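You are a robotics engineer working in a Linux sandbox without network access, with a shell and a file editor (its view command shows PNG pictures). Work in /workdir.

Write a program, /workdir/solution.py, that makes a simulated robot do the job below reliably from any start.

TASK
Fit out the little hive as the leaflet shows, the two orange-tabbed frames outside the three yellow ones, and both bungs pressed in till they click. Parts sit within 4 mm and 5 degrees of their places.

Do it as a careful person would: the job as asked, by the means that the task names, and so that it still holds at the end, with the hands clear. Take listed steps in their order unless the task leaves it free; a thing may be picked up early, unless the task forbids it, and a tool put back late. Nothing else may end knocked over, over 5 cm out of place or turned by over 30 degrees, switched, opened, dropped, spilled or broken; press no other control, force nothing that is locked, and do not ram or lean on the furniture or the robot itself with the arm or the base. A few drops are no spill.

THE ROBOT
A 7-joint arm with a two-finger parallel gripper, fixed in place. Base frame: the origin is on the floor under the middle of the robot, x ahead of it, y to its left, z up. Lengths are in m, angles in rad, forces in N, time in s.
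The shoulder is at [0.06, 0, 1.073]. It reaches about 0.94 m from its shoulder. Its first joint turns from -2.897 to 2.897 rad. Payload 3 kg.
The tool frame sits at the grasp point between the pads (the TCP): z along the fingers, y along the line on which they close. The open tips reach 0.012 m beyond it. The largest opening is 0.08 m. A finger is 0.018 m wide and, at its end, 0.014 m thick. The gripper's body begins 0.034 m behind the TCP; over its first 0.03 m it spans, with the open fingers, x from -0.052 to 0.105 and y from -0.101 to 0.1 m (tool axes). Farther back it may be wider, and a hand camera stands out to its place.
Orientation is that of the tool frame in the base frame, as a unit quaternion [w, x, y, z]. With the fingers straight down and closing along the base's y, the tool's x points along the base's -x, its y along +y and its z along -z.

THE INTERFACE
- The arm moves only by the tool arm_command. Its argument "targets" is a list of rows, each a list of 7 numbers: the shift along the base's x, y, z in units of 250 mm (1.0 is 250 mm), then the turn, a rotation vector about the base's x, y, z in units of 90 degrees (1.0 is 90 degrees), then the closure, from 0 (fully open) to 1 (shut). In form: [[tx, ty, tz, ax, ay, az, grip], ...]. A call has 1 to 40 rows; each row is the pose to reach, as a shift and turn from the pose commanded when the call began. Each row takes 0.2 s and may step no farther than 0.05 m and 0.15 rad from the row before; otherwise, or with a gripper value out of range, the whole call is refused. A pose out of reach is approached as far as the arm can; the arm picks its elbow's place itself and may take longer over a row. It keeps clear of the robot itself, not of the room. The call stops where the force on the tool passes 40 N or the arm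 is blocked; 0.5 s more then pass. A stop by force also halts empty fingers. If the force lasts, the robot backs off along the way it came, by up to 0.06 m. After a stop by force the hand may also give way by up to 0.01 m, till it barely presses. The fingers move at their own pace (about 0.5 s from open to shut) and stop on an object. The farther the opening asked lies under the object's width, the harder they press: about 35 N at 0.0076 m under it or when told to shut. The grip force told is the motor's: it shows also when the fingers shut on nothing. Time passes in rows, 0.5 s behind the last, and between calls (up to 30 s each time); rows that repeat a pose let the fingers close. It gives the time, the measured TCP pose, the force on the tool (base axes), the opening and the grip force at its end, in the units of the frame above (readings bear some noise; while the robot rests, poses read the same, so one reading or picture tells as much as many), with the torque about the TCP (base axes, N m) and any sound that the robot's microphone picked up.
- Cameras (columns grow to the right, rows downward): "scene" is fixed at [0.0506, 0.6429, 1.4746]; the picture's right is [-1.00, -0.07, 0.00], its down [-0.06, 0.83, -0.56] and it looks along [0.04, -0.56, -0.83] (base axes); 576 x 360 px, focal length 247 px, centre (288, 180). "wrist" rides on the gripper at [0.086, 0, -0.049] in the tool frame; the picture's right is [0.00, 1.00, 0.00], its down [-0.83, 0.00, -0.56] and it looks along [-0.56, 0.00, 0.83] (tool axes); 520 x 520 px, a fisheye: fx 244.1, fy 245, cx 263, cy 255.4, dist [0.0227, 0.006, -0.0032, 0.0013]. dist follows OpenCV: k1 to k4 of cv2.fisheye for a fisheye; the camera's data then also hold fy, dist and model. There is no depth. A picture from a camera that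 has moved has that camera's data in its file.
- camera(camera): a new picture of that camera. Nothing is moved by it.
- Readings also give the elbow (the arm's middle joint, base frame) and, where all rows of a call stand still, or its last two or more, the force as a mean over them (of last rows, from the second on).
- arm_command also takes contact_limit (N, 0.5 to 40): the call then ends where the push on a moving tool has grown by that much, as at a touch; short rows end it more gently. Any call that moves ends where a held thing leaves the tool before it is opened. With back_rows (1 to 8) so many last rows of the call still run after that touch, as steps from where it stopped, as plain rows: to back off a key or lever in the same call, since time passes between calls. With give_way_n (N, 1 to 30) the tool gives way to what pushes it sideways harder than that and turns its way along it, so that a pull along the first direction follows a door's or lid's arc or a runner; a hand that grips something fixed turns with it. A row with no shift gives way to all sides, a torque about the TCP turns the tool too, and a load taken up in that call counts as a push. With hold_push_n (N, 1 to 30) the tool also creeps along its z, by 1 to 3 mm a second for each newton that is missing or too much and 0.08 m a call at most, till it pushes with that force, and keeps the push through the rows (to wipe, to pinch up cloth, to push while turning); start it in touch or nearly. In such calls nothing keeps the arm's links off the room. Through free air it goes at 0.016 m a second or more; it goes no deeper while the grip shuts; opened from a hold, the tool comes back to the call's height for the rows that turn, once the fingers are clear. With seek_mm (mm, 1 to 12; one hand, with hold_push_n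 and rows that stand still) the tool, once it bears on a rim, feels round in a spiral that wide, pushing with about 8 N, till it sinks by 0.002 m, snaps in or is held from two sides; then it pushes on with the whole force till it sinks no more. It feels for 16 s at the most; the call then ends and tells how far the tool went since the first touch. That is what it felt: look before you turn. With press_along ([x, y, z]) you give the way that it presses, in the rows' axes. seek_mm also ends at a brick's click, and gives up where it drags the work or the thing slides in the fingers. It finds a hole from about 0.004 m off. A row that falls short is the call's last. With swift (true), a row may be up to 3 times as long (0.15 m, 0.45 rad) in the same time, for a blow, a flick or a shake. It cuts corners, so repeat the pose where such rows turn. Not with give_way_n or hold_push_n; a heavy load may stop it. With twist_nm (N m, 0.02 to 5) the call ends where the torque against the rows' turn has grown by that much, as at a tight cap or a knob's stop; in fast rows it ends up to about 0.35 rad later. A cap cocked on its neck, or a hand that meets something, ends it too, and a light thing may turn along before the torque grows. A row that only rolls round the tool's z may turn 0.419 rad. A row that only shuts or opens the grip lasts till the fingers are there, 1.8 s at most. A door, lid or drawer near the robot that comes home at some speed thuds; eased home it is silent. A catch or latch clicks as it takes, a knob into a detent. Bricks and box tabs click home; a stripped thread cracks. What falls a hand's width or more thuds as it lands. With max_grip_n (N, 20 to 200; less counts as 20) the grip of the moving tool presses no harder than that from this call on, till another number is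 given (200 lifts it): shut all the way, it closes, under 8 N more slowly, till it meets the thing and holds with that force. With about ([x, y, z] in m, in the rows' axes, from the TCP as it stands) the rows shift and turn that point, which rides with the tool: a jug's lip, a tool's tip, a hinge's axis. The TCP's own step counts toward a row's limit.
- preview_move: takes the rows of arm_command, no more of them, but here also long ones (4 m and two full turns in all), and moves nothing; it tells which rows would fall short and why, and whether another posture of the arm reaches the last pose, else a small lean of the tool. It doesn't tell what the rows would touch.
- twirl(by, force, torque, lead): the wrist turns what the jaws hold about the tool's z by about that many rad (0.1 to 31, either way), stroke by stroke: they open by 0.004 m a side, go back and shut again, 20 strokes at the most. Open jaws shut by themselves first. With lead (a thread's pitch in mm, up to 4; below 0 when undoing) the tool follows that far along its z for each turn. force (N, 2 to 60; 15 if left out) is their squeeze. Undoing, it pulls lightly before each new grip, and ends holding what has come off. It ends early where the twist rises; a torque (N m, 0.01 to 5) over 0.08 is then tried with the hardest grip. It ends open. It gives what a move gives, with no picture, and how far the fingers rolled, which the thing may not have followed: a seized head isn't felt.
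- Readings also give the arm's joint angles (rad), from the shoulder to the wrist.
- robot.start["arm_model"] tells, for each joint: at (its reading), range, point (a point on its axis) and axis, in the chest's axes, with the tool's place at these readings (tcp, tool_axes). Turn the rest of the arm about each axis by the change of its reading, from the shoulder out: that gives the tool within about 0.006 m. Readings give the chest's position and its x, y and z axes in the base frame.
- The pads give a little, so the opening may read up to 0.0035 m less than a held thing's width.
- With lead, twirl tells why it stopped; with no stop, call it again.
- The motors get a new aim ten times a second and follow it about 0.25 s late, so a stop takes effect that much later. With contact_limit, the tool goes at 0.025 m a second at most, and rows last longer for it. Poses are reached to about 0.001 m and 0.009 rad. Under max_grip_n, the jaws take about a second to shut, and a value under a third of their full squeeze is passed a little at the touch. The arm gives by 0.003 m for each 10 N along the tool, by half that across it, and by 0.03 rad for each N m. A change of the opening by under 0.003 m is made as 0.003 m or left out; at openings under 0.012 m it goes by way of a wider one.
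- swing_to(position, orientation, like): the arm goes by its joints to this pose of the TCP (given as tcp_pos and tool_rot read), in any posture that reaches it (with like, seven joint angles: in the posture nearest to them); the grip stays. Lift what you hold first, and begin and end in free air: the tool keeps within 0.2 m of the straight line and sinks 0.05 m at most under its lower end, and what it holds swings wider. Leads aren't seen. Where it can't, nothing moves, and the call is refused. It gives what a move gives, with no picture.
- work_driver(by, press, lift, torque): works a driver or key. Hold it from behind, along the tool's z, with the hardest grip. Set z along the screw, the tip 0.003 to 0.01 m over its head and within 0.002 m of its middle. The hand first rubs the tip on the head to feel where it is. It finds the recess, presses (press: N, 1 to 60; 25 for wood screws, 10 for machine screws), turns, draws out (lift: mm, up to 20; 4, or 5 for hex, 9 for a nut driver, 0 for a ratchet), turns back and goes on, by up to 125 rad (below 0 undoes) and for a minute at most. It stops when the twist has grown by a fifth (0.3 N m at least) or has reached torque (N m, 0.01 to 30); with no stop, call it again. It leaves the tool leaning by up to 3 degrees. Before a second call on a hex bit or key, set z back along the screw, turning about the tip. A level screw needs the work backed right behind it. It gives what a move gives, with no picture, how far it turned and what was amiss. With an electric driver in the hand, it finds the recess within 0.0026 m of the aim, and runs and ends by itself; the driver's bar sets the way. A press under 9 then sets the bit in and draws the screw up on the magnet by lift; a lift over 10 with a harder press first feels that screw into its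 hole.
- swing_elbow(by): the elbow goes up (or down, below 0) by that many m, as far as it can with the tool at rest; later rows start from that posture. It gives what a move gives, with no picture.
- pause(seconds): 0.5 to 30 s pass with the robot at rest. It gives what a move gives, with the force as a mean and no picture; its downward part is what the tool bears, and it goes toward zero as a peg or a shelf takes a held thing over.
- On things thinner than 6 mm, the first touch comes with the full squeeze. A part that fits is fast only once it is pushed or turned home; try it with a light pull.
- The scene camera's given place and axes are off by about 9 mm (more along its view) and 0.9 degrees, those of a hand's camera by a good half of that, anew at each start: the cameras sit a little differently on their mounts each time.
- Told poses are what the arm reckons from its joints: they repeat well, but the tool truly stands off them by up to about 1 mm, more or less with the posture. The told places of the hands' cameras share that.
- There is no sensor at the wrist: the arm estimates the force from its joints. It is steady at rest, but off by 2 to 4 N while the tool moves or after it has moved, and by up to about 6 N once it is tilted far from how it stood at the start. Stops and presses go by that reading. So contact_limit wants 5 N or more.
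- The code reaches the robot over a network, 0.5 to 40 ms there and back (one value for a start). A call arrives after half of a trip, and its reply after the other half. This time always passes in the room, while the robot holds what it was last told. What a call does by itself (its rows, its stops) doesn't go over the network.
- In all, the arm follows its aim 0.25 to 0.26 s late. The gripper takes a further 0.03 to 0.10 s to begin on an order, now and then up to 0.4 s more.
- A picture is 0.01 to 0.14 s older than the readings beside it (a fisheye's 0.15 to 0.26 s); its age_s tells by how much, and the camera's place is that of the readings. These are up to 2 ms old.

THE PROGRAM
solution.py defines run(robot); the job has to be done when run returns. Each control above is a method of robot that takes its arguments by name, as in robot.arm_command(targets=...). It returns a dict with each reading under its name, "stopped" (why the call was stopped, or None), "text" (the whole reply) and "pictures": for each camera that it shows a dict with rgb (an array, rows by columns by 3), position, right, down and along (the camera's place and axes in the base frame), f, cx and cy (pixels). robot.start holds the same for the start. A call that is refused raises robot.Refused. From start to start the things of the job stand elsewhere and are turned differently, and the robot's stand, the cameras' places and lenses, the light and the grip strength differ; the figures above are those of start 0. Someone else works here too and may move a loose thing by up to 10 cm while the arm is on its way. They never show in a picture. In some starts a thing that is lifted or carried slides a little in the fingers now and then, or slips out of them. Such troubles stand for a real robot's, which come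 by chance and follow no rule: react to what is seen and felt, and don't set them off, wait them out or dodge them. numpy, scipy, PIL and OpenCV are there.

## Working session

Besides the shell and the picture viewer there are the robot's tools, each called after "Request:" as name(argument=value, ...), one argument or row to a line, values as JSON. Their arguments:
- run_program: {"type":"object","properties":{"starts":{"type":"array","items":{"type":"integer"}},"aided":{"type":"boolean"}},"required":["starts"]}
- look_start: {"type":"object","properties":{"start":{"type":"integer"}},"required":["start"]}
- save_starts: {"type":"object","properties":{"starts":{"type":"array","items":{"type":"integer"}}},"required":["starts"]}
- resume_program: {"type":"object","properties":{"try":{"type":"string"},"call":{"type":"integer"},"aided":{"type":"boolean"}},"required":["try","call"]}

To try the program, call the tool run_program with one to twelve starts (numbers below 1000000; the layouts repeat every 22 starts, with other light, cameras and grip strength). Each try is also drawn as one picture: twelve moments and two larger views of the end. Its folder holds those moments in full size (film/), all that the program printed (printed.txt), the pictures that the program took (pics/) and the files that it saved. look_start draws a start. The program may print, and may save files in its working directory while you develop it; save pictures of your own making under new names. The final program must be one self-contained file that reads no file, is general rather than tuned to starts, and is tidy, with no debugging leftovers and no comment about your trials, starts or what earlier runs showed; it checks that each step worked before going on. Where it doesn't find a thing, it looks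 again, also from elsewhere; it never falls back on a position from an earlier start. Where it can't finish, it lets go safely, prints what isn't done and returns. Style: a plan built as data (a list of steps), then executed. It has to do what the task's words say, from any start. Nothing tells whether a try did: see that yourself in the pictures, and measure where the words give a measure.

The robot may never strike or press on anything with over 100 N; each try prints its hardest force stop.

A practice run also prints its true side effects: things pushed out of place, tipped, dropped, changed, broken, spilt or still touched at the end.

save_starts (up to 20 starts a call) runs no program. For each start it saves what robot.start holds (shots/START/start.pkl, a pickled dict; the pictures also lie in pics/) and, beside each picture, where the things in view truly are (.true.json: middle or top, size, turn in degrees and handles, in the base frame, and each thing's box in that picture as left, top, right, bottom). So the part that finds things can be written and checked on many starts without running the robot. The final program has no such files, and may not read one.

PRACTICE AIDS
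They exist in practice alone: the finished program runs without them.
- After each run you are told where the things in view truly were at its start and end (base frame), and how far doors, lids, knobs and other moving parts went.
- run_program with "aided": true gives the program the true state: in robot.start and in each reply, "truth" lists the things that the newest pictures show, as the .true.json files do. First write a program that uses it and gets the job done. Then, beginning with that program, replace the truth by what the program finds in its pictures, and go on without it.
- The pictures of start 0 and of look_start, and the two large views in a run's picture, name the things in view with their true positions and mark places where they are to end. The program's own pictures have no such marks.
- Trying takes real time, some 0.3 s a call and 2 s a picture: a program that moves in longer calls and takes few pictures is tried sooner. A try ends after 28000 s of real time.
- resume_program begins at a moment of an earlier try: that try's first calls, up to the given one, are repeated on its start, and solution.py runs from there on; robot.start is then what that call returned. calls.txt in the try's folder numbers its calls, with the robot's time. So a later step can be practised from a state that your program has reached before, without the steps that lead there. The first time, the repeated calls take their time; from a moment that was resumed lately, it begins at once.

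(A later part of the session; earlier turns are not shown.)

Request:
run_program(
  starts=[0,2,3,4,7,10,13,21],
  aided=true,
)

```text
start 0: the program ran to its end; ended at 562 s after 267 calls; force stops 0; side effects: none; picture: runs/020_start0/film.png
truly, at the start (base frame, m): hive box middle [0.759, 0.25, 0.805], turned -3.0 degrees; full comb frame middle [0.755, -0.074, 0.797], turned -90.0 degrees; wax sheet frame middle [0.755, 0.04, 0.797], turned -90.0 degrees; wax sheet frame middle [0.755, -0.036, 0.797], turned -90.0 degrees; wax sheet frame middle [0.755, -0.15, 0.797], turned -90.0 degrees; full comb frame middle [0.755, -0.112, 0.797], turned -90.0 degrees; queen excluder grid middle [0.755, 0.002, 0.794], turned -90.0 degrees; green feeder middle [0.619, 0.045, 0.766], turned -127.0 degrees; cork float middle [0.569, -0.111, 0.763], turned 32.0 degrees; entrance gate middle [0.524, 0.234, 0.752], turned 4.0 degrees; crown board middle [0.576, 0.543, 0.754], turned -103.0 degrees; hive roof middle [0.779, 0.512, 0.777], turned -96.0 degrees; red bung middle [0.586, 0.234, 0.751], turned -172.0 degrees; red bung middle [0.542, 0.32, 0.751], turned 178.0 degrees
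truly, at the end (base frame, m): hive box middle [0.759, 0.25, 0.805], turned -3.0 degrees; full comb frame middle [0.668, 0.27, 0.813], turned -3.0 degrees; wax sheet frame middle [0.696, 0.269, 0.813], turned 177.0 degrees; wax sheet frame middle [0.725, 0.268, 0.813], turned 177.0 degrees; wax sheet frame middle [0.727, 0.13, 0.754], turned -99.0 degrees; full comb frame middle [0.783, 0.265, 0.813], turned 177.0 degrees; queen excluder grid middle [0.755, 0.002, 0.794], turned -90.0 degrees; green feeder middle [0.619, 0.045, 0.766], turned -127.0 degrees; cork float middle [0.569, -0.111, 0.763], turned 32.0 degrees; entrance gate middle [0.524, 0.234, 0.752], turned 4.0 degrees; crown board middle [0.576, 0.543, 0.754], turned -103.0 degrees; hive roof middle [0.779, 0.512, 0.777], turned -96.0 degrees; red bung middle [0.586, 0.234, 0.751], turned -172.0 degrees; red bung middle [0.542, 0.32, 0.751], turned 178.0 degrees
orange frame in slot 1: stopped in row 5: the held thing left the tool; the commanded pose is now the measured one
yellow frame in slot 2: forced drop
No swing: it found no way there; nothing moved
GAVE UP yellow frame in slot 4 the yellow frame is not to be seen
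solution.py:177: RuntimeWarning: invalid value encountered in divide
  nearest = np.clip(rays @ (self.middle - eye) / (rays * rays).sum(1), 0, 1)
GAVE UP grid beside the frames there is no way to bring the grid to its place
Stopped: there is no way to bring the grid to its place.
Not done: feeder behind the grid; float in the feeder; gate in front of the entrance; crown board on the hive; first bung pressed in; second bung pressed in; roof on top.

start 2: the program ran to its end; ended at 319 s after 151 calls; force stops 0; side effects: none; picture: runs/020_start2/film.png
truly, at the start (base frame, m): hive box middle [0.78, 0.138, 0.805], turned 30.0 degrees; full comb frame middle [0.805, -0.174, 0.797], turned -90.0 degrees; wax sheet frame middle [0.805, -0.06, 0.797], turned -90.0 degrees; wax sheet frame middle [0.805, -0.136, 0.797], turned -90.0 degrees; wax sheet frame middle [0.805, -0.25, 0.797], turned -90.0 degrees; full comb frame middle [0.805, -0.212, 0.797], turned -90.0 degrees; queen excluder grid middle [0.805, -0.098, 0.794], turned -90.0 degrees; green feeder middle [0.635, -0.081, 0.766], turned 153.0 degrees; cork float middle [0.679, -0.246, 0.763], turned 30.0 degrees; entrance gate middle [0.573, 0.249, 0.752], turned 166.0 degrees; crown board middle [0.599, 0.505, 0.754], turned -89.0 degrees; hive roof middle [0.806, 0.483, 0.777], turned -102.0 degrees; red bung middle [0.541, -0.023, 0.751], turned 3.0 degrees; red bung middle [0.579, -0.192, 0.751], turned -128.0 degrees
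truly, at the end (base frame, m): hive box middle [0.78, 0.138, 0.805], turned 30.0 degrees; full comb frame middle [0.693, 0.105, 0.813], turned -150.0 degrees; wax sheet frame middle [0.718, 0.12, 0.813], turned -150.0 degrees; wax sheet frame middle [0.729, 0.098, 0.874], turned 103.0 degrees; wax sheet frame middle [0.743, 0.134, 0.813], turned -150.0 degrees; full comb frame middle [0.793, 0.163, 0.813], turned 30.0 degrees; queen excluder grid middle [0.805, -0.098, 0.794], turned -90.0 degrees; green feeder middle [0.635, -0.081, 0.766], turned 153.0 degrees; cork float middle [0.679, -0.246, 0.763], turned 30.0 degrees; entrance gate middle [0.573, 0.249, 0.752], turned 166.0 degrees; crown board middle [0.599, 0.505, 0.754], turned -89.0 degrees; hive roof middle [0.806, 0.483, 0.777], turned -102.0 degrees; red bung middle [0.541, -0.023, 0.751], turned 3.0 degrees; red bung middle [0.579, -0.192, 0.751], turned -128.0 degrees
yellow frame in slot 4: forced drop
Stopped: row 5 steps farther than a row can; nothing moved.
Not done: yellow frame in slot 4; grid beside the frames; feeder behind the grid; float in the feeder; gate in front of the entrance; crown board on the hive; first bung pressed in; second bung pressed in; roof on top.

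start 3: the program crashed; ended at 988 s after 498 calls; force stops 0; side effects: none; picture: runs/020_start3/film.png
truly, at the start (base frame, m): hive box middle [0.751, 0.115, 0.805], turned 8.0 degrees; full comb frame middle [0.755, -0.174, 0.797], turned -90.0 degrees; wax sheet frame middle [0.755, -0.06, 0.797], turned -90.0 degrees; wax sheet frame middle [0.755, -0.136, 0.797], turned -90.0 degrees; wax sheet frame middle [0.755, -0.25, 0.797], turned -90.0 degrees; full comb frame middle [0.755, -0.212, 0.797], turned -90.0 degrees; queen excluder grid middle [0.755, -0.098, 0.794], turned -90.0 degrees; green feeder middle [0.63, -0.141, 0.766], turned 35.0 degrees; cork float middle [0.535, -0.27, 0.763], turned -157.0 degrees; entrance gate middle [0.539, 0.174, 0.752], turned -11.0 degrees; crown board middle [0.555, 0.471, 0.754], turned 77.0 degrees; hive roof middle [0.746, 0.448, 0.777], turned -91.0 degrees; red bung middle [0.482, 0.064, 0.751], turned -96.0 degrees; red bung middle [0.532, -0.025, 0.751], turned -148.0 degrees
truly, at the end (base frame, m): hive box middle [0.742, 0.178, 0.805], turned 8.0 degrees; cork float middle [0.82, 0.205, 0.835], turned 8.0 degrees; entrance gate middle [0.751, 0.111, 0.787], turned 8.0 degrees; crown board middle [0.74, 0.193, 0.876], turned 8.0 degrees; hive roof middle [0.746, 0.448, 0.777], turned -91.0 degrees; red bung middle [0.671, 0.184, 0.874], turned -89.0 degrees; red bung middle [0.532, -0.025, 0.751], turned -148.0 degrees; hive leaflet middle [0.977, 0.456, 0.873], turned -94.0 degrees
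  r = _umath_linalg.det(a, signature=signature)
Traceback (most recent call last):
  File "solution.py", line 1749, in do
    self.bring(thing, way, step)
    ~~~~~~~~~~^^^^^^^^^^^^^^^^^^
  File "solution.py", line 1792, in bring
    raise Trouble(f"the {thing.name} does not sit in its place")
<run_path>.Trouble: the bung does not sit in its place

During handling of the above exception, another exception occurred:

Traceback (most recent call last):
  File "solution.py", line 2053, in run
    job.do(job.todo()[0])
    ~~~~~~^^^^^^^^^^^^^^^
  File "solution.py", line 2126, in _do2
    try: _do(j, step)
         ~~~^^^^^^^^^
  File "solution.py", line 1753, in do
    self.recover(thing)
    ~~~~~~~~~~~~^^^^^^^
  File "solution.py", line 1996, in recover
    self.bench.find_again(thing, [self.origin] if thing is self.taken else [])
    ~~~~~~~~~~~~~~~~~~~~~^^^^^^^^^^^^^^^^^^^^^^^^^^^^^^^^^^^^^^^^^^^^^^^^^^^^^
  File "solution.py", line 2085, in _again2
    try: _again(b, thing, hints)
         ~~~~~~^^^^^^^^^^^^^^^^^
  File "solution.py", line 1453, in find_again
    first = self.look_at(thing, upright=True)
  File "solution.py", line 1263, in look_at
    places = [place for place, reached in zip(places, self.arm.reach.solve(places)[1]) if reached
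                                                      ~~~~~~~~~~~~~~~~~~~~^^^^^^^^
  File "solution.py", line 993, in solve
    twist = Rotation.from_matrix(tools[:, :3, :3] @ turned.transpose(0, 2, 1)).as_rotvec()
            ~~~~~~~~~~~~~~~~~~~~^^^^^^^^^^^^^^^^^^^^^^^^^^^^^^^^^^^^^^^^^^^^^^
  File "scipy/spatial/transform/_rotation.pyx", line 1159, in scipy.spatial.transform._rotation.Rotation.from_matrix
numpy.linalg.LinAlgError: SVD did not converge

start 4: the program ran to its end; ended at 419 s after 177 calls; force stops 0; side effects: none; picture: runs/020_start4/film.png
truly, at the start (base frame, m): hive box middle [0.686, 0.118, 0.805], turned 177.0 degrees; full comb frame middle [0.705, -0.124, 0.797], turned -90.0 degrees; wax sheet frame middle [0.705, -0.01, 0.797], turned -90.0 degrees; wax sheet frame middle [0.705, -0.086, 0.797], turned -90.0 degrees; wax sheet frame middle [0.705, -0.2, 0.797], turned -90.0 degrees; full comb frame middle [0.705, -0.162, 0.797], turned -90.0 degrees; queen excluder grid middle [0.705, -0.048, 0.794], turned -90.0 degrees; green feeder middle [0.553, -0.052, 0.766], turned 117.0 degrees; cork float middle [0.549, -0.153, 0.763], turned 121.0 degrees; entrance gate middle [0.502, 0.275, 0.752], turned 12.0 degrees; crown board middle [0.512, 0.481, 0.754], turned -94.0 degrees; hive roof middle [0.713, 0.544, 0.777], turned -76.0 degrees; red bung middle [0.656, 0.273, 0.751], turned 111.0 degrees; red bung middle [0.595, 0.285, 0.751], turned 163.0 degrees
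truly, at the end (base frame, m): hive box middle [0.685, 0.118, 0.805], turned 178.0 degrees; full comb frame middle [0.777, 0.099, 0.813], turned -2.0 degrees; wax sheet frame middle [0.705, -0.01, 0.797], turned -90.0 degrees; wax sheet frame middle [0.705, -0.086, 0.797], turned -90.0 degrees; wax sheet frame middle [0.705, -0.2, 0.797], turned -90.0 degrees; full comb frame middle [0.925, 0.034, 0.749], turned 104.0 degrees; queen excluder grid middle [0.705, -0.048, 0.794], turned -90.0 degrees; green feeder middle [0.553, -0.052, 0.766], turned 117.0 degrees; cork float middle [0.549, -0.153, 0.763], turned 121.0 degrees; entrance gate middle [0.502, 0.275, 0.752], turned 12.0 degrees; crown board middle [0.512, 0.481, 0.754], turned -94.0 degrees; hive roof middle [0.713, 0.544, 0.777], turned -76.0 degrees; red bung middle [0.595, 0.285, 0.751], turned 163.0 degrees
orange frame in slot 1: forced drop
No swing: it found no way there; nothing moved
GAVE UP orange frame in slot 5 the orange frame is not to be seen
solution.py:177: RuntimeWarning: invalid value encountered in divide
  nearest = np.clip(rays @ (self.middle - eye) / (rays * rays).sum(1), 0, 1)
GAVE UP yellow frame in slot 2 there is no way to bring the yellow frame to its place
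Stopped: there is no way to bring the yellow frame to its place.
Not done: yellow frame in slot 3; yellow frame in slot 4; grid beside the frames; feeder behind the grid; float in the feeder; gate in front of the entrance; crown board on the hive; first bung pressed in; second bung pressed in; roof on top.

start 7: the program crashed; ended at 400 s after 174 calls; force stops 0; side effects: none; picture: runs/020_start7/film.png
truly, at the start (base frame, m): hive box middle [0.731, 0.205, 0.805], turned -83.0 degrees; full comb frame middle [0.705, -0.074, 0.797], turned -90.0 degrees; wax sheet frame middle [0.705, 0.04, 0.797], turned -90.0 degrees; wax sheet frame middle [0.705, -0.036, 0.797], turned -90.0 degrees; wax sheet frame middle [0.705, -0.15, 0.797], turned -90.0 degrees; full comb frame middle [0.705, -0.112, 0.797], turned -90.0 degrees; queen excluder grid middle [0.705, 0.002, 0.794], turned -90.0 degrees; green feeder middle [0.524, 0.063, 0.766], turned -88.0 degrees; cork float middle [0.537, -0.067, 0.763], turned 24.0 degrees; entrance gate middle [0.488, 0.15, 0.768], turned 84.0 degrees; crown board middle [0.548, 0.485, 0.754], turned -90.0 degrees; hive roof middle [0.745, 0.504, 0.777], turned -98.0 degrees; red bung middle [0.463, 0.304, 0.751], turned 44.0 degrees; red bung middle [0.453, -0.029, 0.751], turned -132.0 degrees
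truly, at the end (base frame, m): hive box middle [0.731, 0.205, 0.805], turned -83.0 degrees; full comb frame middle [0.74, 0.247, 0.763], turned 7.0 degrees; wax sheet frame middle [0.705, 0.04, 0.797], turned -90.0 degrees; wax sheet frame middle [0.705, -0.036, 0.797], turned -90.0 degrees; wax sheet frame middle [0.705, -0.15, 0.797], turned -90.0 degrees; full comb frame middle [0.706, -0.111, 0.797], turned -90.0 degrees; queen excluder grid middle [0.705, 0.002, 0.794], turned -90.0 degrees; green feeder middle [0.524, 0.063, 0.766], turned -88.0 degrees; cork float middle [0.537, -0.067, 0.763], turned 24.0 degrees; entrance gate middle [0.488, 0.15, 0.768], turned 84.0 degrees; crown board middle [0.548, 0.485, 0.754], turned -90.0 degrees; hive roof middle [0.745, 0.504, 0.777], turned -98.0 degrees; red bung middle [0.463, 0.304, 0.751], turned 44.0 degrees; red bung middle [0.453, -0.029, 0.751], turned -132.0 degrees
 = _umath_linalg.det(a, signature=signature)
Traceback (most recent call last):
  File "solution.py", line 1749, in do
    self.bring(thing, way, step)
    ~~~~~~~~~~^^^^^^^^^^^^^^^^^^
  File "solution.py", line 1790, in bring
    self.put_in(thing, way, step)
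    ~~~~~~~~~~~^^^^^^^^^^^^^^^^^^
  File "solution.py", line 1924, in put_in
    raise Trouble(f"the {thing.name} does not go in")
<run_path>.Trouble: the orange frame does not go in

During handling of the above exception, another exception occurred:

Traceback (most recent call last):
  File "solution.py", line 2053, in run
    job.do(job.todo()[0])
    ~~~~~~^^^^^^^^^^^^^^^
  File "solution.py", line 2126, in _do2
    try: _do(j, step)
         ~~~^^^^^^^^^
  File "solution.py", line 1753, in do
    self.recover(thing)
    ~~~~~~~~~~~~^^^^^^^
  File "solution.py", line 1996, in recover
    self.bench.find_again(thing, [self.origin] if thing is self.taken else [])
    ~~~~~~~~~~~~~~~~~~~~~^^^^^^^^^^^^^^^^^^^^^^^^^^^^^^^^^^^^^^^^^^^^^^^^^^^^^
  File "solution.py", line 2085, in _again2
    try: _again(b, thing, hints)
         ~~~~~~^^^^^^^^^^^^^^^^^
  File "solution.py", line 1453, in find_again
    first = self.look_at(thing, upright=True)
  File "solution.py", line 1263, in look_at
    places = [place for place, reached in zip(places, self.arm.reach.solve(places)[1]) if reached
                                                      ~~~~~~~~~~~~~~~~~~~~^^^^^^^^
  File "solution.py", line 993, in solve
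    twist = Rotation.from_matrix(tools[:, :3, :3] @ turned.transpose(0, 2, 1)).as_rotvec()
            ~~~~~~~~~~~~~~~~~~~~^^^^^^^^^^^^^^^^^^^^^^^^^^^^^^^^^^^^^^^^^^^^^^
  File "scipy/spatial/transform/_rotation.pyx", line 1159, in scipy.spatial.transform._rotation.Rotation.from_matrix
numpy.linalg.LinAlgError: SVD did not converge

start 10: the program ran to its end; ended at 522 s after 256 calls; force stops 0; side effects: none; picture: runs/020_start10/film.png
truly, at the start (base frame, m): hive box middle [0.687, 0.232, 0.805], turned -127.0 degrees; full comb frame middle [0.705, -0.074, 0.797], turned -90.0 degrees; wax sheet frame middle [0.705, 0.04, 0.797], turned -90.0 degrees; wax sheet frame middle [0.705, -0.036, 0.797], turned -90.0 degrees; wax sheet frame middle [0.705, -0.15, 0.797], turned -90.0 degrees; full comb frame middle [0.705, -0.112, 0.797], turned -90.0 degrees; queen excluder grid middle [0.705, 0.002, 0.794], turned -90.0 degrees; green feeder middle [0.513, 0.032, 0.766], turned 103.0 degrees; cork float middle [0.569, -0.07, 0.763], turned 33.0 degrees; entrance gate middle [0.432, 0.153, 0.752], turned 123.0 degrees; crown board middle [0.499, 0.544, 0.754], turned -89.0 degrees; hive roof middle [0.713, 0.55, 0.777], turned -81.0 degrees; red bung middle [0.503, 0.383, 0.751], turned -56.0 degrees; red bung middle [0.501, 0.315, 0.751], turned -105.0 degrees
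truly, at the end (base frame, m): hive box middle [0.687, 0.233, 0.805], turned -127.0 degrees; full comb frame middle [0.757, 0.297, 0.813], turned -127.0 degrees; wax sheet frame middle [0.704, 0.227, 0.813], turned 53.0 degrees; wax sheet frame middle [0.721, 0.251, 0.813], turned 53.0 degrees; wax sheet frame middle [0.739, 0.275, 0.813], turned -127.0 degrees; full comb frame middle [0.687, 0.205, 0.813], turned 53.0 degrees; queen excluder grid middle [0.712, 0.111, 0.86], turned -38.0 degrees; green feeder middle [0.513, 0.032, 0.766], turned 103.0 degrees; cork float middle [0.569, -0.07, 0.763], turned 33.0 degrees; entrance gate middle [0.432, 0.153, 0.752], turned 123.0 degrees; crown board middle [0.499, 0.544, 0.754], turned -89.0 degrees; hive roof middle [0.713, 0.55, 0.777], turned -81.0 degrees; red bung middle [0.503, 0.383, 0.751], turned -56.0 degrees; red bung middle [0.501, 0.315, 0.751], turned -105.0 degrees
orange frame in slot 1: forced drop
grid beside the frames: forced drop
No swing: it found no way there; nothing moved
GAVE UP grid beside the frames the grid is not to be seen
solution.py:177: RuntimeWarning: invalid value encountered in divide
  nearest = np.clip(rays @ (self.middle - eye) / (rays * rays).sum(1), 0, 1)
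GAVE UP feeder behind the grid there is no way to bring the feeder to its place
Stopped: there is no way to bring the feeder to its place.
Not done: gate in front of the entrance; crown board on the hive; first bung pressed in; second bung pressed in; roof on top.

start 13: the program ran to its end; ended at 551 s after 268 calls; force stops 0; side effects: none; picture: runs/020_start13/film.png
truly, at the start (base frame, m): hive box middle [0.683, 0.132, 0.805], turned 7.0 degrees; full comb frame middle [0.705, -0.124, 0.797], turned -90.0 degrees; wax sheet frame middle [0.705, -0.01, 0.797], turned -90.0 degrees; wax sheet frame middle [0.705, -0.086, 0.797], turned -90.0 degrees; wax sheet frame middle [0.705, -0.2, 0.797], turned -90.0 degrees; full comb frame middle [0.705, -0.162, 0.797], turned -90.0 degrees; queen excluder grid middle [0.705, -0.048, 0.794], turned -90.0 degrees; green feeder middle [0.593, -0.262, 0.766], turned -2.0 degrees; cork float middle [0.517, -0.048, 0.763], turned -107.0 degrees; entrance gate middle [0.452, 0.159, 0.752], turned 45.0 degrees; crown board middle [0.568, 0.62, 0.754], turned 92.0 degrees; hive roof middle [0.715, 0.366, 0.777], turned 6.0 degrees; red bung middle [0.473, 0.269, 0.751], turned -59.0 degrees; red bung middle [0.465, 0.389, 0.751], turned 129.0 degrees
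truly, at the end (base frame, m): hive box middle [0.683, 0.132, 0.805], turned 7.0 degrees; full comb frame middle [0.59, 0.135, 0.813], turned -173.0 degrees; wax sheet frame middle [0.647, 0.144, 0.813], turned 7.0 degrees; wax sheet frame middle [0.619, 0.14, 0.813], turned 7.0 degrees; wax sheet frame middle [0.676, 0.148, 0.813], turned -173.0 degrees; full comb frame middle [0.705, 0.151, 0.813], turned -173.0 degrees; queen excluder grid middle [0.704, -0.047, 0.794], turned -89.0 degrees; green feeder middle [0.593, -0.262, 0.766], turned -2.0 degrees; cork float middle [0.517, -0.048, 0.763], turned -107.0 degrees; entrance gate middle [0.452, 0.159, 0.752], turned 45.0 degrees; crown board middle [0.568, 0.62, 0.754], turned 92.0 degrees; hive roof middle [0.715, 0.366, 0.777], turned 6.0 degrees; red bung middle [0.473, 0.269, 0.751], turned -59.0 degrees; red bung middle [0.465, 0.389, 0.751], turned 129.0 degrees
grid beside the frames: forced drop
No swing: it found no way there; nothing moved
GAVE UP grid beside the frames the grid is not to be seen
solution.py:177: RuntimeWarning: invalid value encountered in divide
  nearest = np.clip(rays @ (self.middle - eye) / (rays * rays).sum(1), 0, 1)
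GAVE UP feeder behind the grid there is no way to bring the feeder to its place
Stopped: there is no way to bring the feeder to its place.
Not done: gate in front of the entrance; crown board on the hive; first bung pressed in; second bung pressed in; roof on top.

start 21: the program ran to its end; ended at 737 s after 344 calls; force stops 0; side effects: none; picture: runs/020_start21/film.png
truly, at the start (base frame, m): hive box middle [0.625, 0.302, 0.805], turned 95.0 degrees; full comb frame middle [0.655, -0.024, 0.797], turned -90.0 degrees; wax sheet frame middle [0.655, 0.09, 0.797], turned -90.0 degrees; wax sheet frame middle [0.655, 0.014, 0.797], turned -90.0 degrees; wax sheet frame middle [0.655, -0.1, 0.797], turned -90.0 degrees; full comb frame middle [0.655, -0.062, 0.797], turned -90.0 degrees; queen excluder grid middle [0.655, 0.052, 0.794], turned -90.0 degrees; green feeder middle [0.491, -0.099, 0.766], turned -21.0 degrees; cork float middle [0.619, -0.176, 0.763], turned 126.0 degrees; entrance gate middle [0.479, 0.237, 0.751], turned -139.0 degrees; crown board middle [0.446, 0.622, 0.754], turned -91.0 degrees; hive roof middle [0.64, 0.598, 0.777], turned -88.0 degrees; red bung middle [0.435, 0.338, 0.751], turned -95.0 degrees; red bung middle [0.475, 0.063, 0.751], turned 90.0 degrees
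truly, at the end (base frame, m): hive box middle [0.625, 0.302, 0.805], turned 95.0 degrees; full comb frame middle [0.607, 0.323, 0.813], turned 95.0 degrees; wax sheet frame middle [0.615, 0.282, 0.819], turned -53.0 degrees; wax sheet frame middle [0.655, 0.015, 0.797], turned -90.0 degrees; wax sheet frame middle [0.655, -0.1, 0.797], turned -90.0 degrees; full comb frame middle [0.617, 0.209, 0.813], turned -85.0 degrees; queen excluder grid middle [0.655, 0.052, 0.794], turned -90.0 degrees; green feeder middle [0.491, -0.099, 0.766], turned -21.0 degrees; cork float middle [0.619, -0.176, 0.763], turned 126.0 degrees; entrance gate middle [0.479, 0.237, 0.751], turned -139.0 degrees; crown board middle [0.446, 0.622, 0.754], turned -91.0 degrees; hive roof middle [0.64, 0.598, 0.777], turned -88.0 degrees; red bung middle [0.435, 0.338, 0.751], turned -95.0 degrees; red bung middle [0.475, 0.063, 0.751], turned 90.0 degrees
yellow frame in slot 2: forced drop
yellow frame in slot 2: the yellow frame does not go in
No swing: it found no way there; nothing moved
GAVE UP yellow frame in slot 2 the yellow frame is not to be seen
No swing: it found no way there; nothing moved
GAVE UP yellow frame in slot 3 the yellow frame is not to be seen
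Stopped: the yellow frame is not to be seen.
Not done: yellow frame in slot 4; grid beside the frames; feeder behind the grid; float in the feeder; gate in front of the entrance; crown board on the hive; first bung pressed in; second bung pressed in; roof on top.
```

```bash
cd /workdir; ls; wc -l src/*; ls runs | tail -30; cat src/a_geometry.py src/b_models.py
```

```text
dev
pics
runs
shots
solution.py
src
start0
   212 src/a_geometry.py
   222 src/b_models.py
   260 src/c_vision.py
   243 src/d_search.py
   170 src/e_arm.py
   353 src/f_bench.py
   256 src/g_planner.py
   286 src/h_job.py
    58 src/i_plan.py
  2060 total
018_start0
018_start1
018_start14
018_start15
018_start16
018_start17
018_start18
018_start19
018_start20
018_start21
018_start7
018_start9
019_start1
019_start13
019_start16
019_start17
019_start2
019_start3
019_start4
019_start5
019_start6
019_start9
020_start0
020_start10
020_start13
020_start2
020_start21
020_start3
020_start4
020_start7
"""Fit out the little hive as its leaflet shows.

The hand camera is calibrated on the spot, and every thing is found by fitting
a model of its edges to the pictures.  Grips are chosen by checking reach and
clearance against those models.  The job itself is the list PLAN near the end.
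"""
import copy
import itertools
from dataclasses import dataclass, field, replace
from functools import cached_property

import cv2
import numpy as np
from scipy.optimize import least_squares
from scipy.spatial import ConvexHull, cKDTree
from scipy.spatial.transform import Rotation

MM = 0.001
DEG = np.pi / 180
def log(*a): print(*[np.round(np.array(x, float), 2).tolist() if isinstance(x, (float, np.floating, np.ndarray)) else x for x in a], file=open("log.txt", "a"), flush=True) #DEV
def off(a, b): return np.r_[(inv(a) @ b)[:3, 3] / MM, rotvec(inv(a) @ b) / DEG].round(1) #DEV


# ---------------------------------------------------------------- poses

def shift(x=0.0, y=0.0, z=0.0):
    pose = np.eye(4)
    pose[:3, 3] = x, y, z
    return pose


def at(x, y, z):
    """A shift given in mm."""
    return shift(x * MM, y * MM, z * MM)


def turn(x=0.0, y=0.0, z=0.0):
    """The pose that turns by this rotation vector."""
    pose = np.eye(4)
    pose[:3, :3] = cv2.Rodrigues(np.array([x, y, z], float))[0]
    return pose


def inv(pose):
    out = np.eye(4)
    out[:3, :3] = pose[:3, :3].T
    out[:3, 3] = -pose[:3, 3] @ pose[:3, :3]
    return out


def apply(pose, points):
    return points @ pose[:3, :3].T + pose[:3, 3]


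def apply_each(poses, points):
    return points @ poses[:, :3, :3].transpose(0, 2, 1) + poses[:, None, :3, 3]


def rotvec(pose):
    return Rotation.from_matrix(pose[:3, :3]).as_rotvec()


def heading(pose, axis=0):
    return np.arctan2(pose[1, axis], pose[0, axis])


def wrap(angle):
    return (angle + np.pi) % (2 * np.pi) - np.pi


def unit(vectors):
    return vectors / (np.linalg.norm(vectors, axis=-1, keepdims=True) + 1e-12)


def turned_up(pose, up, about):
    """The pose, turned about a point of its own frame till a direction of that frame points straight up."""
    now, point = pose[:3, :3] @ up, apply(pose, about)
    axis = np.cross(now, (0, 0, 1))
    return shift(*point) @ turn(*(unit(axis) * np.arctan2(np.linalg.norm(axis), now[2]))) @ shift(*-point) @ pose


def apart(a, b):
    """Distance and angle between two poses."""
    return np.linalg.norm(a[:3, 3] - b[:3, 3]), np.linalg.norm(rotvec(inv(a) @ b))


# ---------------------------------------------------------------- shapes

def box(colour, x, y, z):
    """A convex piece.  Sizes are in mm; a single number is a half width."""
    spans = [(-s, s) if np.isscalar(s) else s for s in (x, y, z)]
    return colour, np.array(list(itertools.product(*spans)), float)


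def prism(colour, axis, span, outline):
    """An outline in the other two axes, drawn out along one axis."""
    return colour, np.array([np.insert(np.array(p, float), axis, s) for s in span for p in outline])


def rod(colour, *rings, x=0.0):
    """A round piece, given by its rings (radius, z)."""
    return colour, np.array([(x + r * np.cos(a), r * np.sin(a), z) for r, z in rings for a in np.arange(24) * 15 * DEG])


def mirrored(axis, *pieces):
    sign = np.where(np.arange(3) == axis, -1, 1)
    return [*pieces, *[(colour, corners * sign) for colour, corners in pieces]]


class Shape:
    """A rigid thing made of convex pieces, with points along its edges and on its faces."""

    def __init__(self, pieces, pitch=3.0):
        self.colours = np.array([colour for colour, _ in pieces])
        self.pieces = [corners * MM for _, corners in pieces]
        self.corners = np.vstack(self.pieces)
        self.low, self.high = self.corners.min(0), self.corners.max(0)
        self.middle = (self.low + self.high) / 2
        self.radius = np.linalg.norm(self.corners - self.middle, axis=1).max()
        hulls = [ConvexHull(corners) for corners in self.pieces]
        planes = [np.unique(hull.equations.round(7), axis=0) for hull in hulls]
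        self.planes = np.vstack(planes)
        self.first = np.cumsum([0] + [len(p) for p in planes[:-1]])
        self._sample_edges(hulls, pitch * MM)
        self._sample_faces(hulls, pitch * MM)
        self.balance = self.face.mean(0)

    def _sample_edges(self, hulls, pitch):
        rows = []
        for owner, hull in enumerate(hulls):
            for i, j in ((i, j) for i, near in enumerate(hull.neighbors) for j in near if j > i):
                one, two = hull.equations[i, :3], hull.equations[j, :3]
                if one @ two < 0.9999:
                    a, b = hull.points[np.intersect1d(hull.simplices[i], hull.simplices[j])]
                    count = max(1, round(np.linalg.norm(b - a) / pitch))
                    rows += [np.r_[a + (b - a) * (k + 0.5) / count, unit(b - a), one, two, owner]
                             for k in range(count)]
        rows = np.array(rows)
        points, one, two = rows[:, :3], rows[:, 6:9], rows[:, 9:12]
        own = self.colours[rows[:, 12].astype(int)]
        beyond = [self.colour_at(points + 0.15 * MM * way) for way in (one - two, two - one, one + two)]
        seam = ((beyond[0] == own) & (beyond[1] == "") | (beyond[1] == own) & (beyond[0] == "")) & (beyond[2] == "")
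        buried = (beyond[0] != "") & (beyond[1] != "") & (beyond[2] != "")
        keep = ~seam & ~buried
        self.edge, self.tangent, self.one, self.two = points[keep], rows[keep, 3:6], one[keep], two[keep]
        self.smooth = (self.one * self.two).sum(1) > 0.95
        self.outline = np.vstack([self.corners, self.edge])

    def _sample_faces(self, hulls, pitch):
        random = np.random.default_rng(0)
        points, normals, colours = [], [], []
        for colour, hull in zip(self.colours, hulls):
            for (a, b, c), plane in zip(hull.points[hull.simplices], hull.equations):
                area = np.linalg.norm(np.cross(b - a, c - a)) / 2
                weights = random.dirichlet((1.5, 1.5, 1.5), int(area / (1.6 * pitch) ** 2 + random.random()))
                points += list(weights @ (a, b, c))
                normals += [plane[:3]] * len(weights)
                colours += [colour] * len(weights)
        points, normals = np.array(points), np.array(normals)
        keep = self.distance(points + 0.15 * MM * normals) > 0
        self.face, self.normal, self.face_colour = points[keep], normals[keep], np.array(colours)[keep]

    def _gaps(self, points):
        return np.maximum.reduceat(points @ self.planes[:, :3].T + self.planes[:, 3], self.first, axis=-1)

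    def distance(self, points):
        """How far the points lie outside, at the least; below zero inside."""
        return self._gaps(points).min(-1)

    def colour_at(self, points):
        gaps = self._gaps(points)
        return np.where(gaps.min(1) < 0, self.colours[gaps.argmin(1)], "")

    def first_hit(self, eye, points, grow=-0.05 * MM):
        """The share of the way from the eye to each point that is free of the shape, and the piece that ends it."""
        rays = points - eye
        nearest = np.clip(rays @ (self.middle - eye) / (rays * rays).sum(1), 0, 1)
        close = np.linalg.norm(eye + nearest[:, None] * rays - self.middle, axis=1) < self.radius + grow + MM
        share, piece = np.ones(len(points)), np.zeros(len(points), int)
        if close.any():
            outside = (self.planes[:, :3] @ eye + self.planes[:, 3] - grow).astype(np.float32)
            rate = (rays[close] @ self.planes[:, :3].T + 1e-12).astype(np.float32)
            crossing = -outside / rate
            enters = np.maximum(np.maximum.reduceat(np.where(rate < 0, crossing, 0), self.first, axis=1), 0)
            leaves = np.minimum.reduceat(np.where(rate > 0, crossing, 1), self.first, axis=1)
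            enters[enters >= np.minimum(leaves, 1)] = 1
            share[close], piece[close] = enters.min(1), enters.argmin(1)
        return share, piece

    def hides(self, eye, points, grow=-0.05 * MM):
        """Which of the points can't be seen from the eye."""
        return self.first_hit(eye, points, grow)[0] < 1


def gap(one, two, enough=15 * MM):
    """The clearance between two placed shapes, as far as it matters; below zero where they overlap."""
    (a, pose_a), (b, pose_b) = one, two
    least = enough
    if np.linalg.norm(apply(pose_a, a.middle) - apply(pose_b, b.middle)) < a.radius + b.radius + enough:
        b_in_a = inv(pose_a) @ pose_b
        corners = apply(b_in_a, b.corners)
        if (corners.min(0) < a.high + enough).all() and (corners.max(0) > a.low - enough).all():
            for shape, points in ((a, apply(b_in_a, b.outline)), (b, apply(inv(b_in_a), a.corners))):
                points = points[((points > shape.low - enough) & (points < shape.high + enough)).all(1)]
                least = min(least, shape.distance(points).min(initial=enough))
    return least


def clearance(parts, others):
    return min([gap(part, other) for part in parts for other in others], default=1.0)


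# ---------------------------------------------------------------- the hand and the kit

PALM = Shape([
    ("hand", np.array([(a * x, b * y, z) for x, y, z in ((18, 96, -34), (22, 101, -42), (32, 101, -106))
                       for a in (-1, 1) for b in (-1, 1)], float)),
    box("hand", (-53, -20), 18, (-82, -45.5)),
    prism("hand", 1, (-14, 14), [(86, -47), (106, -59), (94, -79), (28, -106), (25, -90)]),
    prism("hand", 2, (-150, -106), [(-48, 48), (20, 102), (48, 48), (48, -48), (-50, -85), (-85, -50)]),
    box("hand", 62, 62, (-270, -150))], pitch=6)
FINGER = Shape([
    box("hand", 9, (0, 14), (-6, 12)),
    prism("hand", 0, (-10.5, 10.5), [(3, -6), (14, -6), (26, -22), (26, -34), (3, -34)])], pitch=3)

SPACERS = ((-110, -104), (-82, -75), (-53, -46), (-24, -17), (5, 12), (34, 41), (55, 60), (106, 110))
FRONT_PIECES = [box("wood", 45, (-102, -70), (2, 14)), box("white", (-93, -67), (-70.5, -70), (52, 80))]
HIVE_FRONT = Shape(FRONT_PIECES)
HIVE_BLOCK = Shape([box("blue", 123, 69, (0, 130))], pitch=20)
HIVE = Shape([
    box("wood", 124, 70, (0, 14)), *FRONT_PIECES,
    *mirrored(0, box("blue", (118, 124), 70, (14, 131)), box("wood", (110, 118), 64, (14, 122)),
              box("metal", (26.5, 33), (-75.5, -70), (14, 50)),
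              box("metal", (20, 33), (-78.5, -75.5), (14, 46))),
    *mirrored(1, box("blue", 118, (64, 70), (14, 131)), box("wood", 110, (59, 64), (14, 122)),
              box("wood", 110, (50, 59), (14, 96)),
              *[prism("wood", 1, (50, 59), [(a, 96), (a, 101), ((a + b) / 2, 105.5), (b, 101), (b, 96)])
                for a, b in SPACERS])], pitch=4)
SLOTS = (-93, -64, -35, -6, 23, 47.5, 83)


def frame_shape(tab, wax, thickness):
    return Shape([box("wood", 10, 58, (70, 80)), box(tab, 5, 15, (80, 94)),
                  *mirrored(1, box("wood", 6, (39, 45), (0, 70))), box("wood", 4, 39, (0, 6)),
                  box(wax, thickness / 2, 39, (6, 70))])


GRID = Shape([box("grey", 6, 58, (76, 86)), box("grey", 5, 15, (86, 100)), box("stripes", 1.5, 46.5, (0, 76))])
FEEDER = Shape([
    box("green", 19, 44, (0, 3)),
    *mirrored(0, box("green", (19, 22), 47, (0, 38))),
    *mirrored(1, box("green", 19, (44, 47), (0, 38)), box("green", 22, (47, 58), (27, 38)),
              box("green", 12, (44, 50), (38, 52)))])
FLOAT = Shape([box("cork", 17, 42, (0, 12)), rod("cork", (6, 10), (6, 44), (4, 46))], pitch=2.5)
GATE = Shape([
    box("gold", 25.5, (-4, 0), (9, 50)),
    *[box("gold", (x - 2.5, x + 2.5), (-4, 0), (0, 9)) for x in (-23, -11.5, 0, 11.5, 23)],
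    box("gold", 7.5, (-24, -4), (36, 50)), box("gold", 7.5, (-24, -14), (50, 66))], pitch=2)
CROWN = Shape([box("pine", 117, 63, (0, 8)), rod("cork", (12, 6), (12, 26), (8.5, 29)),
               *[rod("hole", (11, 7.9), (11, 8.1), x=x) for x in (-70, 70)]], pitch=4)
BUNG = Shape([rod("cork", (8.8, 0), (10.3, 2), (10.3, 7)),
              rod("red", (15, 7), (15, 19.5), (14.7, 20.7), (14.1, 21.8), (13, 23))], pitch=2)
ROOF = Shape([
    *mirrored(0, box("blue", (126, 131), 76.5, (0, 30))), *mirrored(1, box("blue", 126, (71.5, 76.5), (0, 30))),
    prism("blue", 0, (-131, 131), [(-76.5, 30), (76.5, 30), (0, 51)]),
    *mirrored(1, prism("slate", 0, (-135, 135), [(0, 51.3), (0, 54.3), (84, 32.5), (84, 29.5)]),
              prism("cork", 0, (-60, 60), [(0, 54.3), (0, 74), (7.7, 74), (7.7, 52.3)]))], pitch=3)
RACK = Shape([
    *mirrored(1, box("dark", 64, (112, 120), (0, 86))),
    *mirrored(0, box("dark", (60, 64), 112, (63, 86)), box("dark", (51, 60), 112, (63, 80)),
              *[box("dark", (51, 60), (y - 4, y + 4), (80, 86)) for y in range(-76, 77, 38)])], pitch=4)
HOLDER = Shape([box("dark", 16, 35, (0, 6)), *mirrored(0, box("dark", (2.75, 12), 35, (6, 26)))], pitch=2.5)


def hand_parts(tool, opening):
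    return [(PALM, tool), (FINGER, tool @ shift(y=opening / 2)),
            (FINGER, tool @ turn(z=np.pi) @ shift(y=opening / 2))]


def grounded(shape, pose, level=0.0):
    """The pose, raised or lowered till the shape's lowest corner is on the level."""
    return shift(z=level - apply(pose, shape.corners)[:, 2].min()) @ pose


def resting(shape, x=0, y=0):
    """The pose in which the shape, turned by so many degrees, lies on the level z = 0 with its middle over the origin."""
    pose = turn(x * DEG, y * DEG)
    return grounded(shape, shift(*-apply(pose, shape.middle)) @ pose)


@dataclass(eq=False)
class Grip:
    """Where the tool is in a thing's frame, how wide the thing is there, and how little the grip is liked.

    A grip that isn't square to the thing's faces will do for dragging only.
    """
    pose: np.ndarray
    width: float
    cost: float
    square: bool = True


def pinch(centre, azimuth, width, cost=0.0, backs=(0, 3), leans=range(-180, 180, 15)):
    """The grips that close on this spot along a level line: from all round that line, camera to either side."""
    line = at(*centre) @ turn(z=(azimuth - 90) * DEG)
    return [Grip(line @ turn(y=np.pi + lean * DEG) @ turn(z=side) @ shift(z=-back * MM), width * MM, cost + 0.06 * back)
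            for lean in leans for side in (0, np.pi) for back in backs]


def roof_drags():
    """Grips on the roof's handle, rolled over its farther top edge.  They reach where square grips don't."""
    grips = []
    for x, side, roll, lean in itertools.product((0, -48, 48), (-1, 1), (0, 8, 15, 22, 30), range(-40, 41, 10)):
        bite = 14 - 0.28 * roll
        width = (16 + bite * np.sin(roll * DEG)) / np.cos(roll * DEG)
        tip = 9 * abs(np.sin(lean * DEG)) + 12 * np.cos(lean * DEG)
        edge = at(x, 8 * side, 74) @ turn(x=side * roll * DEG)
        grips += [Grip(edge @ grip.pose, grip.width, 0.5 + abs(x) / 150 + roll / 15, square=False)
                  for grip in pinch((0, -side * width / 2, tip - bite), 90, width, 0, (0,), (lean,))]
    return grips


def odd_grips(shape, count=7000, most=450):
    """Grips on two opposite sides of any of the shape's pieces, from any side: for a thing that has fallen."""
    random = np.random.default_rng(4)
    pad = np.array([(x, 0, z) for x in np.linspace(-8, 8, 6) for z in np.linspace(-5, 11, 6)]) * MM
    grips = []
    for (colour, corners), axis in itertools.product(zip(shape.colours, shape.pieces), range(3)):
        low, high = corners.min(0), corners.max(0)
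        width = high[axis] - low[axis]
        if not 5.5 * MM < width < 70 * MM or colour == "comb":
            continue
        line = np.eye(3)[axis] * random.choice([-1, 1], (count, 1))
        along = unit(np.cross(line, random.normal(size=(count, 3))))
        places = np.where(line, (low + high) / 2, random.uniform(low - 8 * MM, high + 8 * MM, (count, 3)))
        poses = np.tile(np.eye(4), (count, 1, 1))
        poses[:, :3] = np.stack([np.cross(line, along), line, along, places], -1)
        one, two = (shape.distance(apply_each(poses, pad + (0, side * (width / 2 - MM), 0))) < 0 for side in (-1, 1))
        bites = (one & two).mean(1)
        fingers = np.vstack([apply(pose, finger.outline) for finger, pose in hand_parts(np.eye(4), width + 3 * MM)[1:]])
        fitting = (Grip(pose, width, 2 * max(0.6 - bite, 0) + np.linalg.norm(apply(inv(pose), shape.balance)[::2]) / 0.15)
                   for pose, bite in zip(poses, bites)
                   if bite > 0.2 and shape.distance(apply(pose, fingers)).min() > 0.5 * MM
                   and gap((PALM, pose), (shape, np.eye(4))) > 2 * MM)
        grips += itertools.islice(fitting, most)
    return grips


@dataclass
class Kind:
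    """A sort of thing.

    colours: what it is told by.  lies: how it is turned when at rest, the handiest way first.  stowed: how it is kept.
    twins: the turns that leave it looking the same.  vague: a smaller slide in the fingers can't be told.
    """
    shape: Shape
    colours: tuple
    grips: list = field(default_factory=list)
    lies: tuple = ((0, 0),)
    stowed: list = field(default_factory=list)
    twins: list = field(default_factory=lambda: [np.eye(4), turn(z=np.pi)])
    round: bool = False
    vague: float = 0.0

    @cached_property
    def rests(self):
        return [resting(self.shape, *angles) for angles in self.lies]

    @cached_property
    def all_grips(self):
        return self.grips + [replace(grip, cost=grip.cost + 0.5) for grip in odd_grips(self.shape)]

    @cached_property
    def landings(self):
        """The ways to set it down: (rest, tilted pose from which it drops into that rest, cost)."""
        landings = []
        for (rank, rest), twin in itertools.product(enumerate(self.rests), self.twins):
            if not any(np.allclose((rest @ twin)[2], other[2], atol=0.01) for other, _, _ in landings):
                landings.append((rest @ twin, rest @ twin, 0.2 * rank))
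                for axis in np.array([(1, 0), (-1, 0), (0, 1), (0, -1)]) * DEG:
                    tilted = [grounded(self.shape, turn(*(axis * angle)) @ rest @ twin) for angle in range(0, 91, 5)]
                    rising = np.diff([apply(pose, self.shape.balance)[2] for pose in tilted]) > 0
                    safe = int(0.62 * np.argmin(np.r_[rising, False]))
                    landings += [(rest @ twin, tilted[k], 0.2 * rank + 0.3 + 0.1 * k) for k in range(2, safe + 1, 2)]
        return landings

    def same(self, a, b, distance, angle):
        """Whether two poses are alike, twins aside."""
        if np.linalg.norm(apply(a, self.shape.middle) - apply(b, self.shape.middle)) > distance:
            return False
        if self.round:
            return a[:3, 2] @ b[:3, 2] > np.cos(angle)
        return apart(self.nearest(a, b), b)[1] < angle

    def nearest(self, pose, other):
        """The twin of the pose that is turned most like the other."""
        return max((pose @ twin for twin in self.twins), key=lambda twin: np.trace(twin[:3, :3].T @ other[:3, :3]))


def hanging_kind(shape, colours, lies):
    top = shape.high[2] / MM
    return Kind(shape, colours, pinch((0, 0, top - 1.3), 90, 30), lies, [at(0, 0, 104 - top)])


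KINDS = {
    "hive": Kind(HIVE, ("blue",), [g for y in (-64.5, 64.5) for g in pinch((0, y, 120), 90, 11, 0, (0,), (-15, 0, 15))],
                 twins=[np.eye(4)]),
    "rack": Kind(RACK, ("dark",)),
    "holder": Kind(HOLDER, ("dark",)),
    "orange frame": hanging_kind(frame_shape("orange", "comb", 14), ("orange", "wood"), ((0, 0), (0, 87.3))),
    "yellow frame": hanging_kind(frame_shape("yellow", "sheet", 2), ("yellow", "wood"), ((0, 0), (0, 86.7))),
    "grid": hanging_kind(GRID, ("grey",), ((0, 86.6),)),
    "feeder": Kind(FEEDER, ("green",),
                   pinch((0, 45.5, 51), 0, 24) + pinch((0, -45.5, 51), 0, 24) + pinch((0, 0, 28), 0, 44),
                   ((0, 0), (0, 90), (180, 0))),
    "float": Kind(FLOAT, ("cork",),
                  [g for azimuth in (0, 45, 90, 135) for g in pinch((0, 0, 39), azimuth, 12, 0.2 * (azimuth != 90), (0, 4, 9))],
                  ((0, 0), (0, 90), (0, 109))),
    "gate": Kind(GATE, ("gold",),
                 pinch((0, -19, 62), 0, 15, 0, (0, 3, 6), range(-60, 100, 5))
                 + pinch((0, -11, 61.5), 0, 15, 0.3, (0,), (-105, -90, -75))
                 + [g for z in (40, 30, 18) for g in pinch((0, -2, z), 0, 51, (40 - z) / 50, (0, 4))]
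                 + [Grip(at(0, 0, 25) @ turn(x=-np.pi / 2) @ g.pose, g.width, g.cost) for g in pinch((0, 0, 0), 90, 50, 0.6)],
                 ((90, 0), (61, 0), (-90, 0)), twins=[np.eye(4)]),
    "crown board": Kind(CROWN, ("pine",),
                        [g for azimuth in (0, 45, 90, 135)
                         for g in pinch((0, 0, 22), azimuth, 24, 0.3 * (azimuth != 0), leans=range(-45, 46, 15))]),
    "bung": Kind(BUNG, ("red",), [g for azimuth in range(0, 180, 20) for g in pinch((0, 0, 21.5), azimuth, 30, 0, (0, 2))],
                 ((0, 0), (48.5, 0), (90, 0), (180, 0)), twins=[turn(z=a * DEG) for a in range(0, 360, 40)], round=True),
    "roof": Kind(ROOF, ("slate", "cork"), pinch((0, 0, 68), 90, 16, 0, (0, 2), range(-40, 41, 10)) + roof_drags(),
                 vague=2.8 * MM),
}
```

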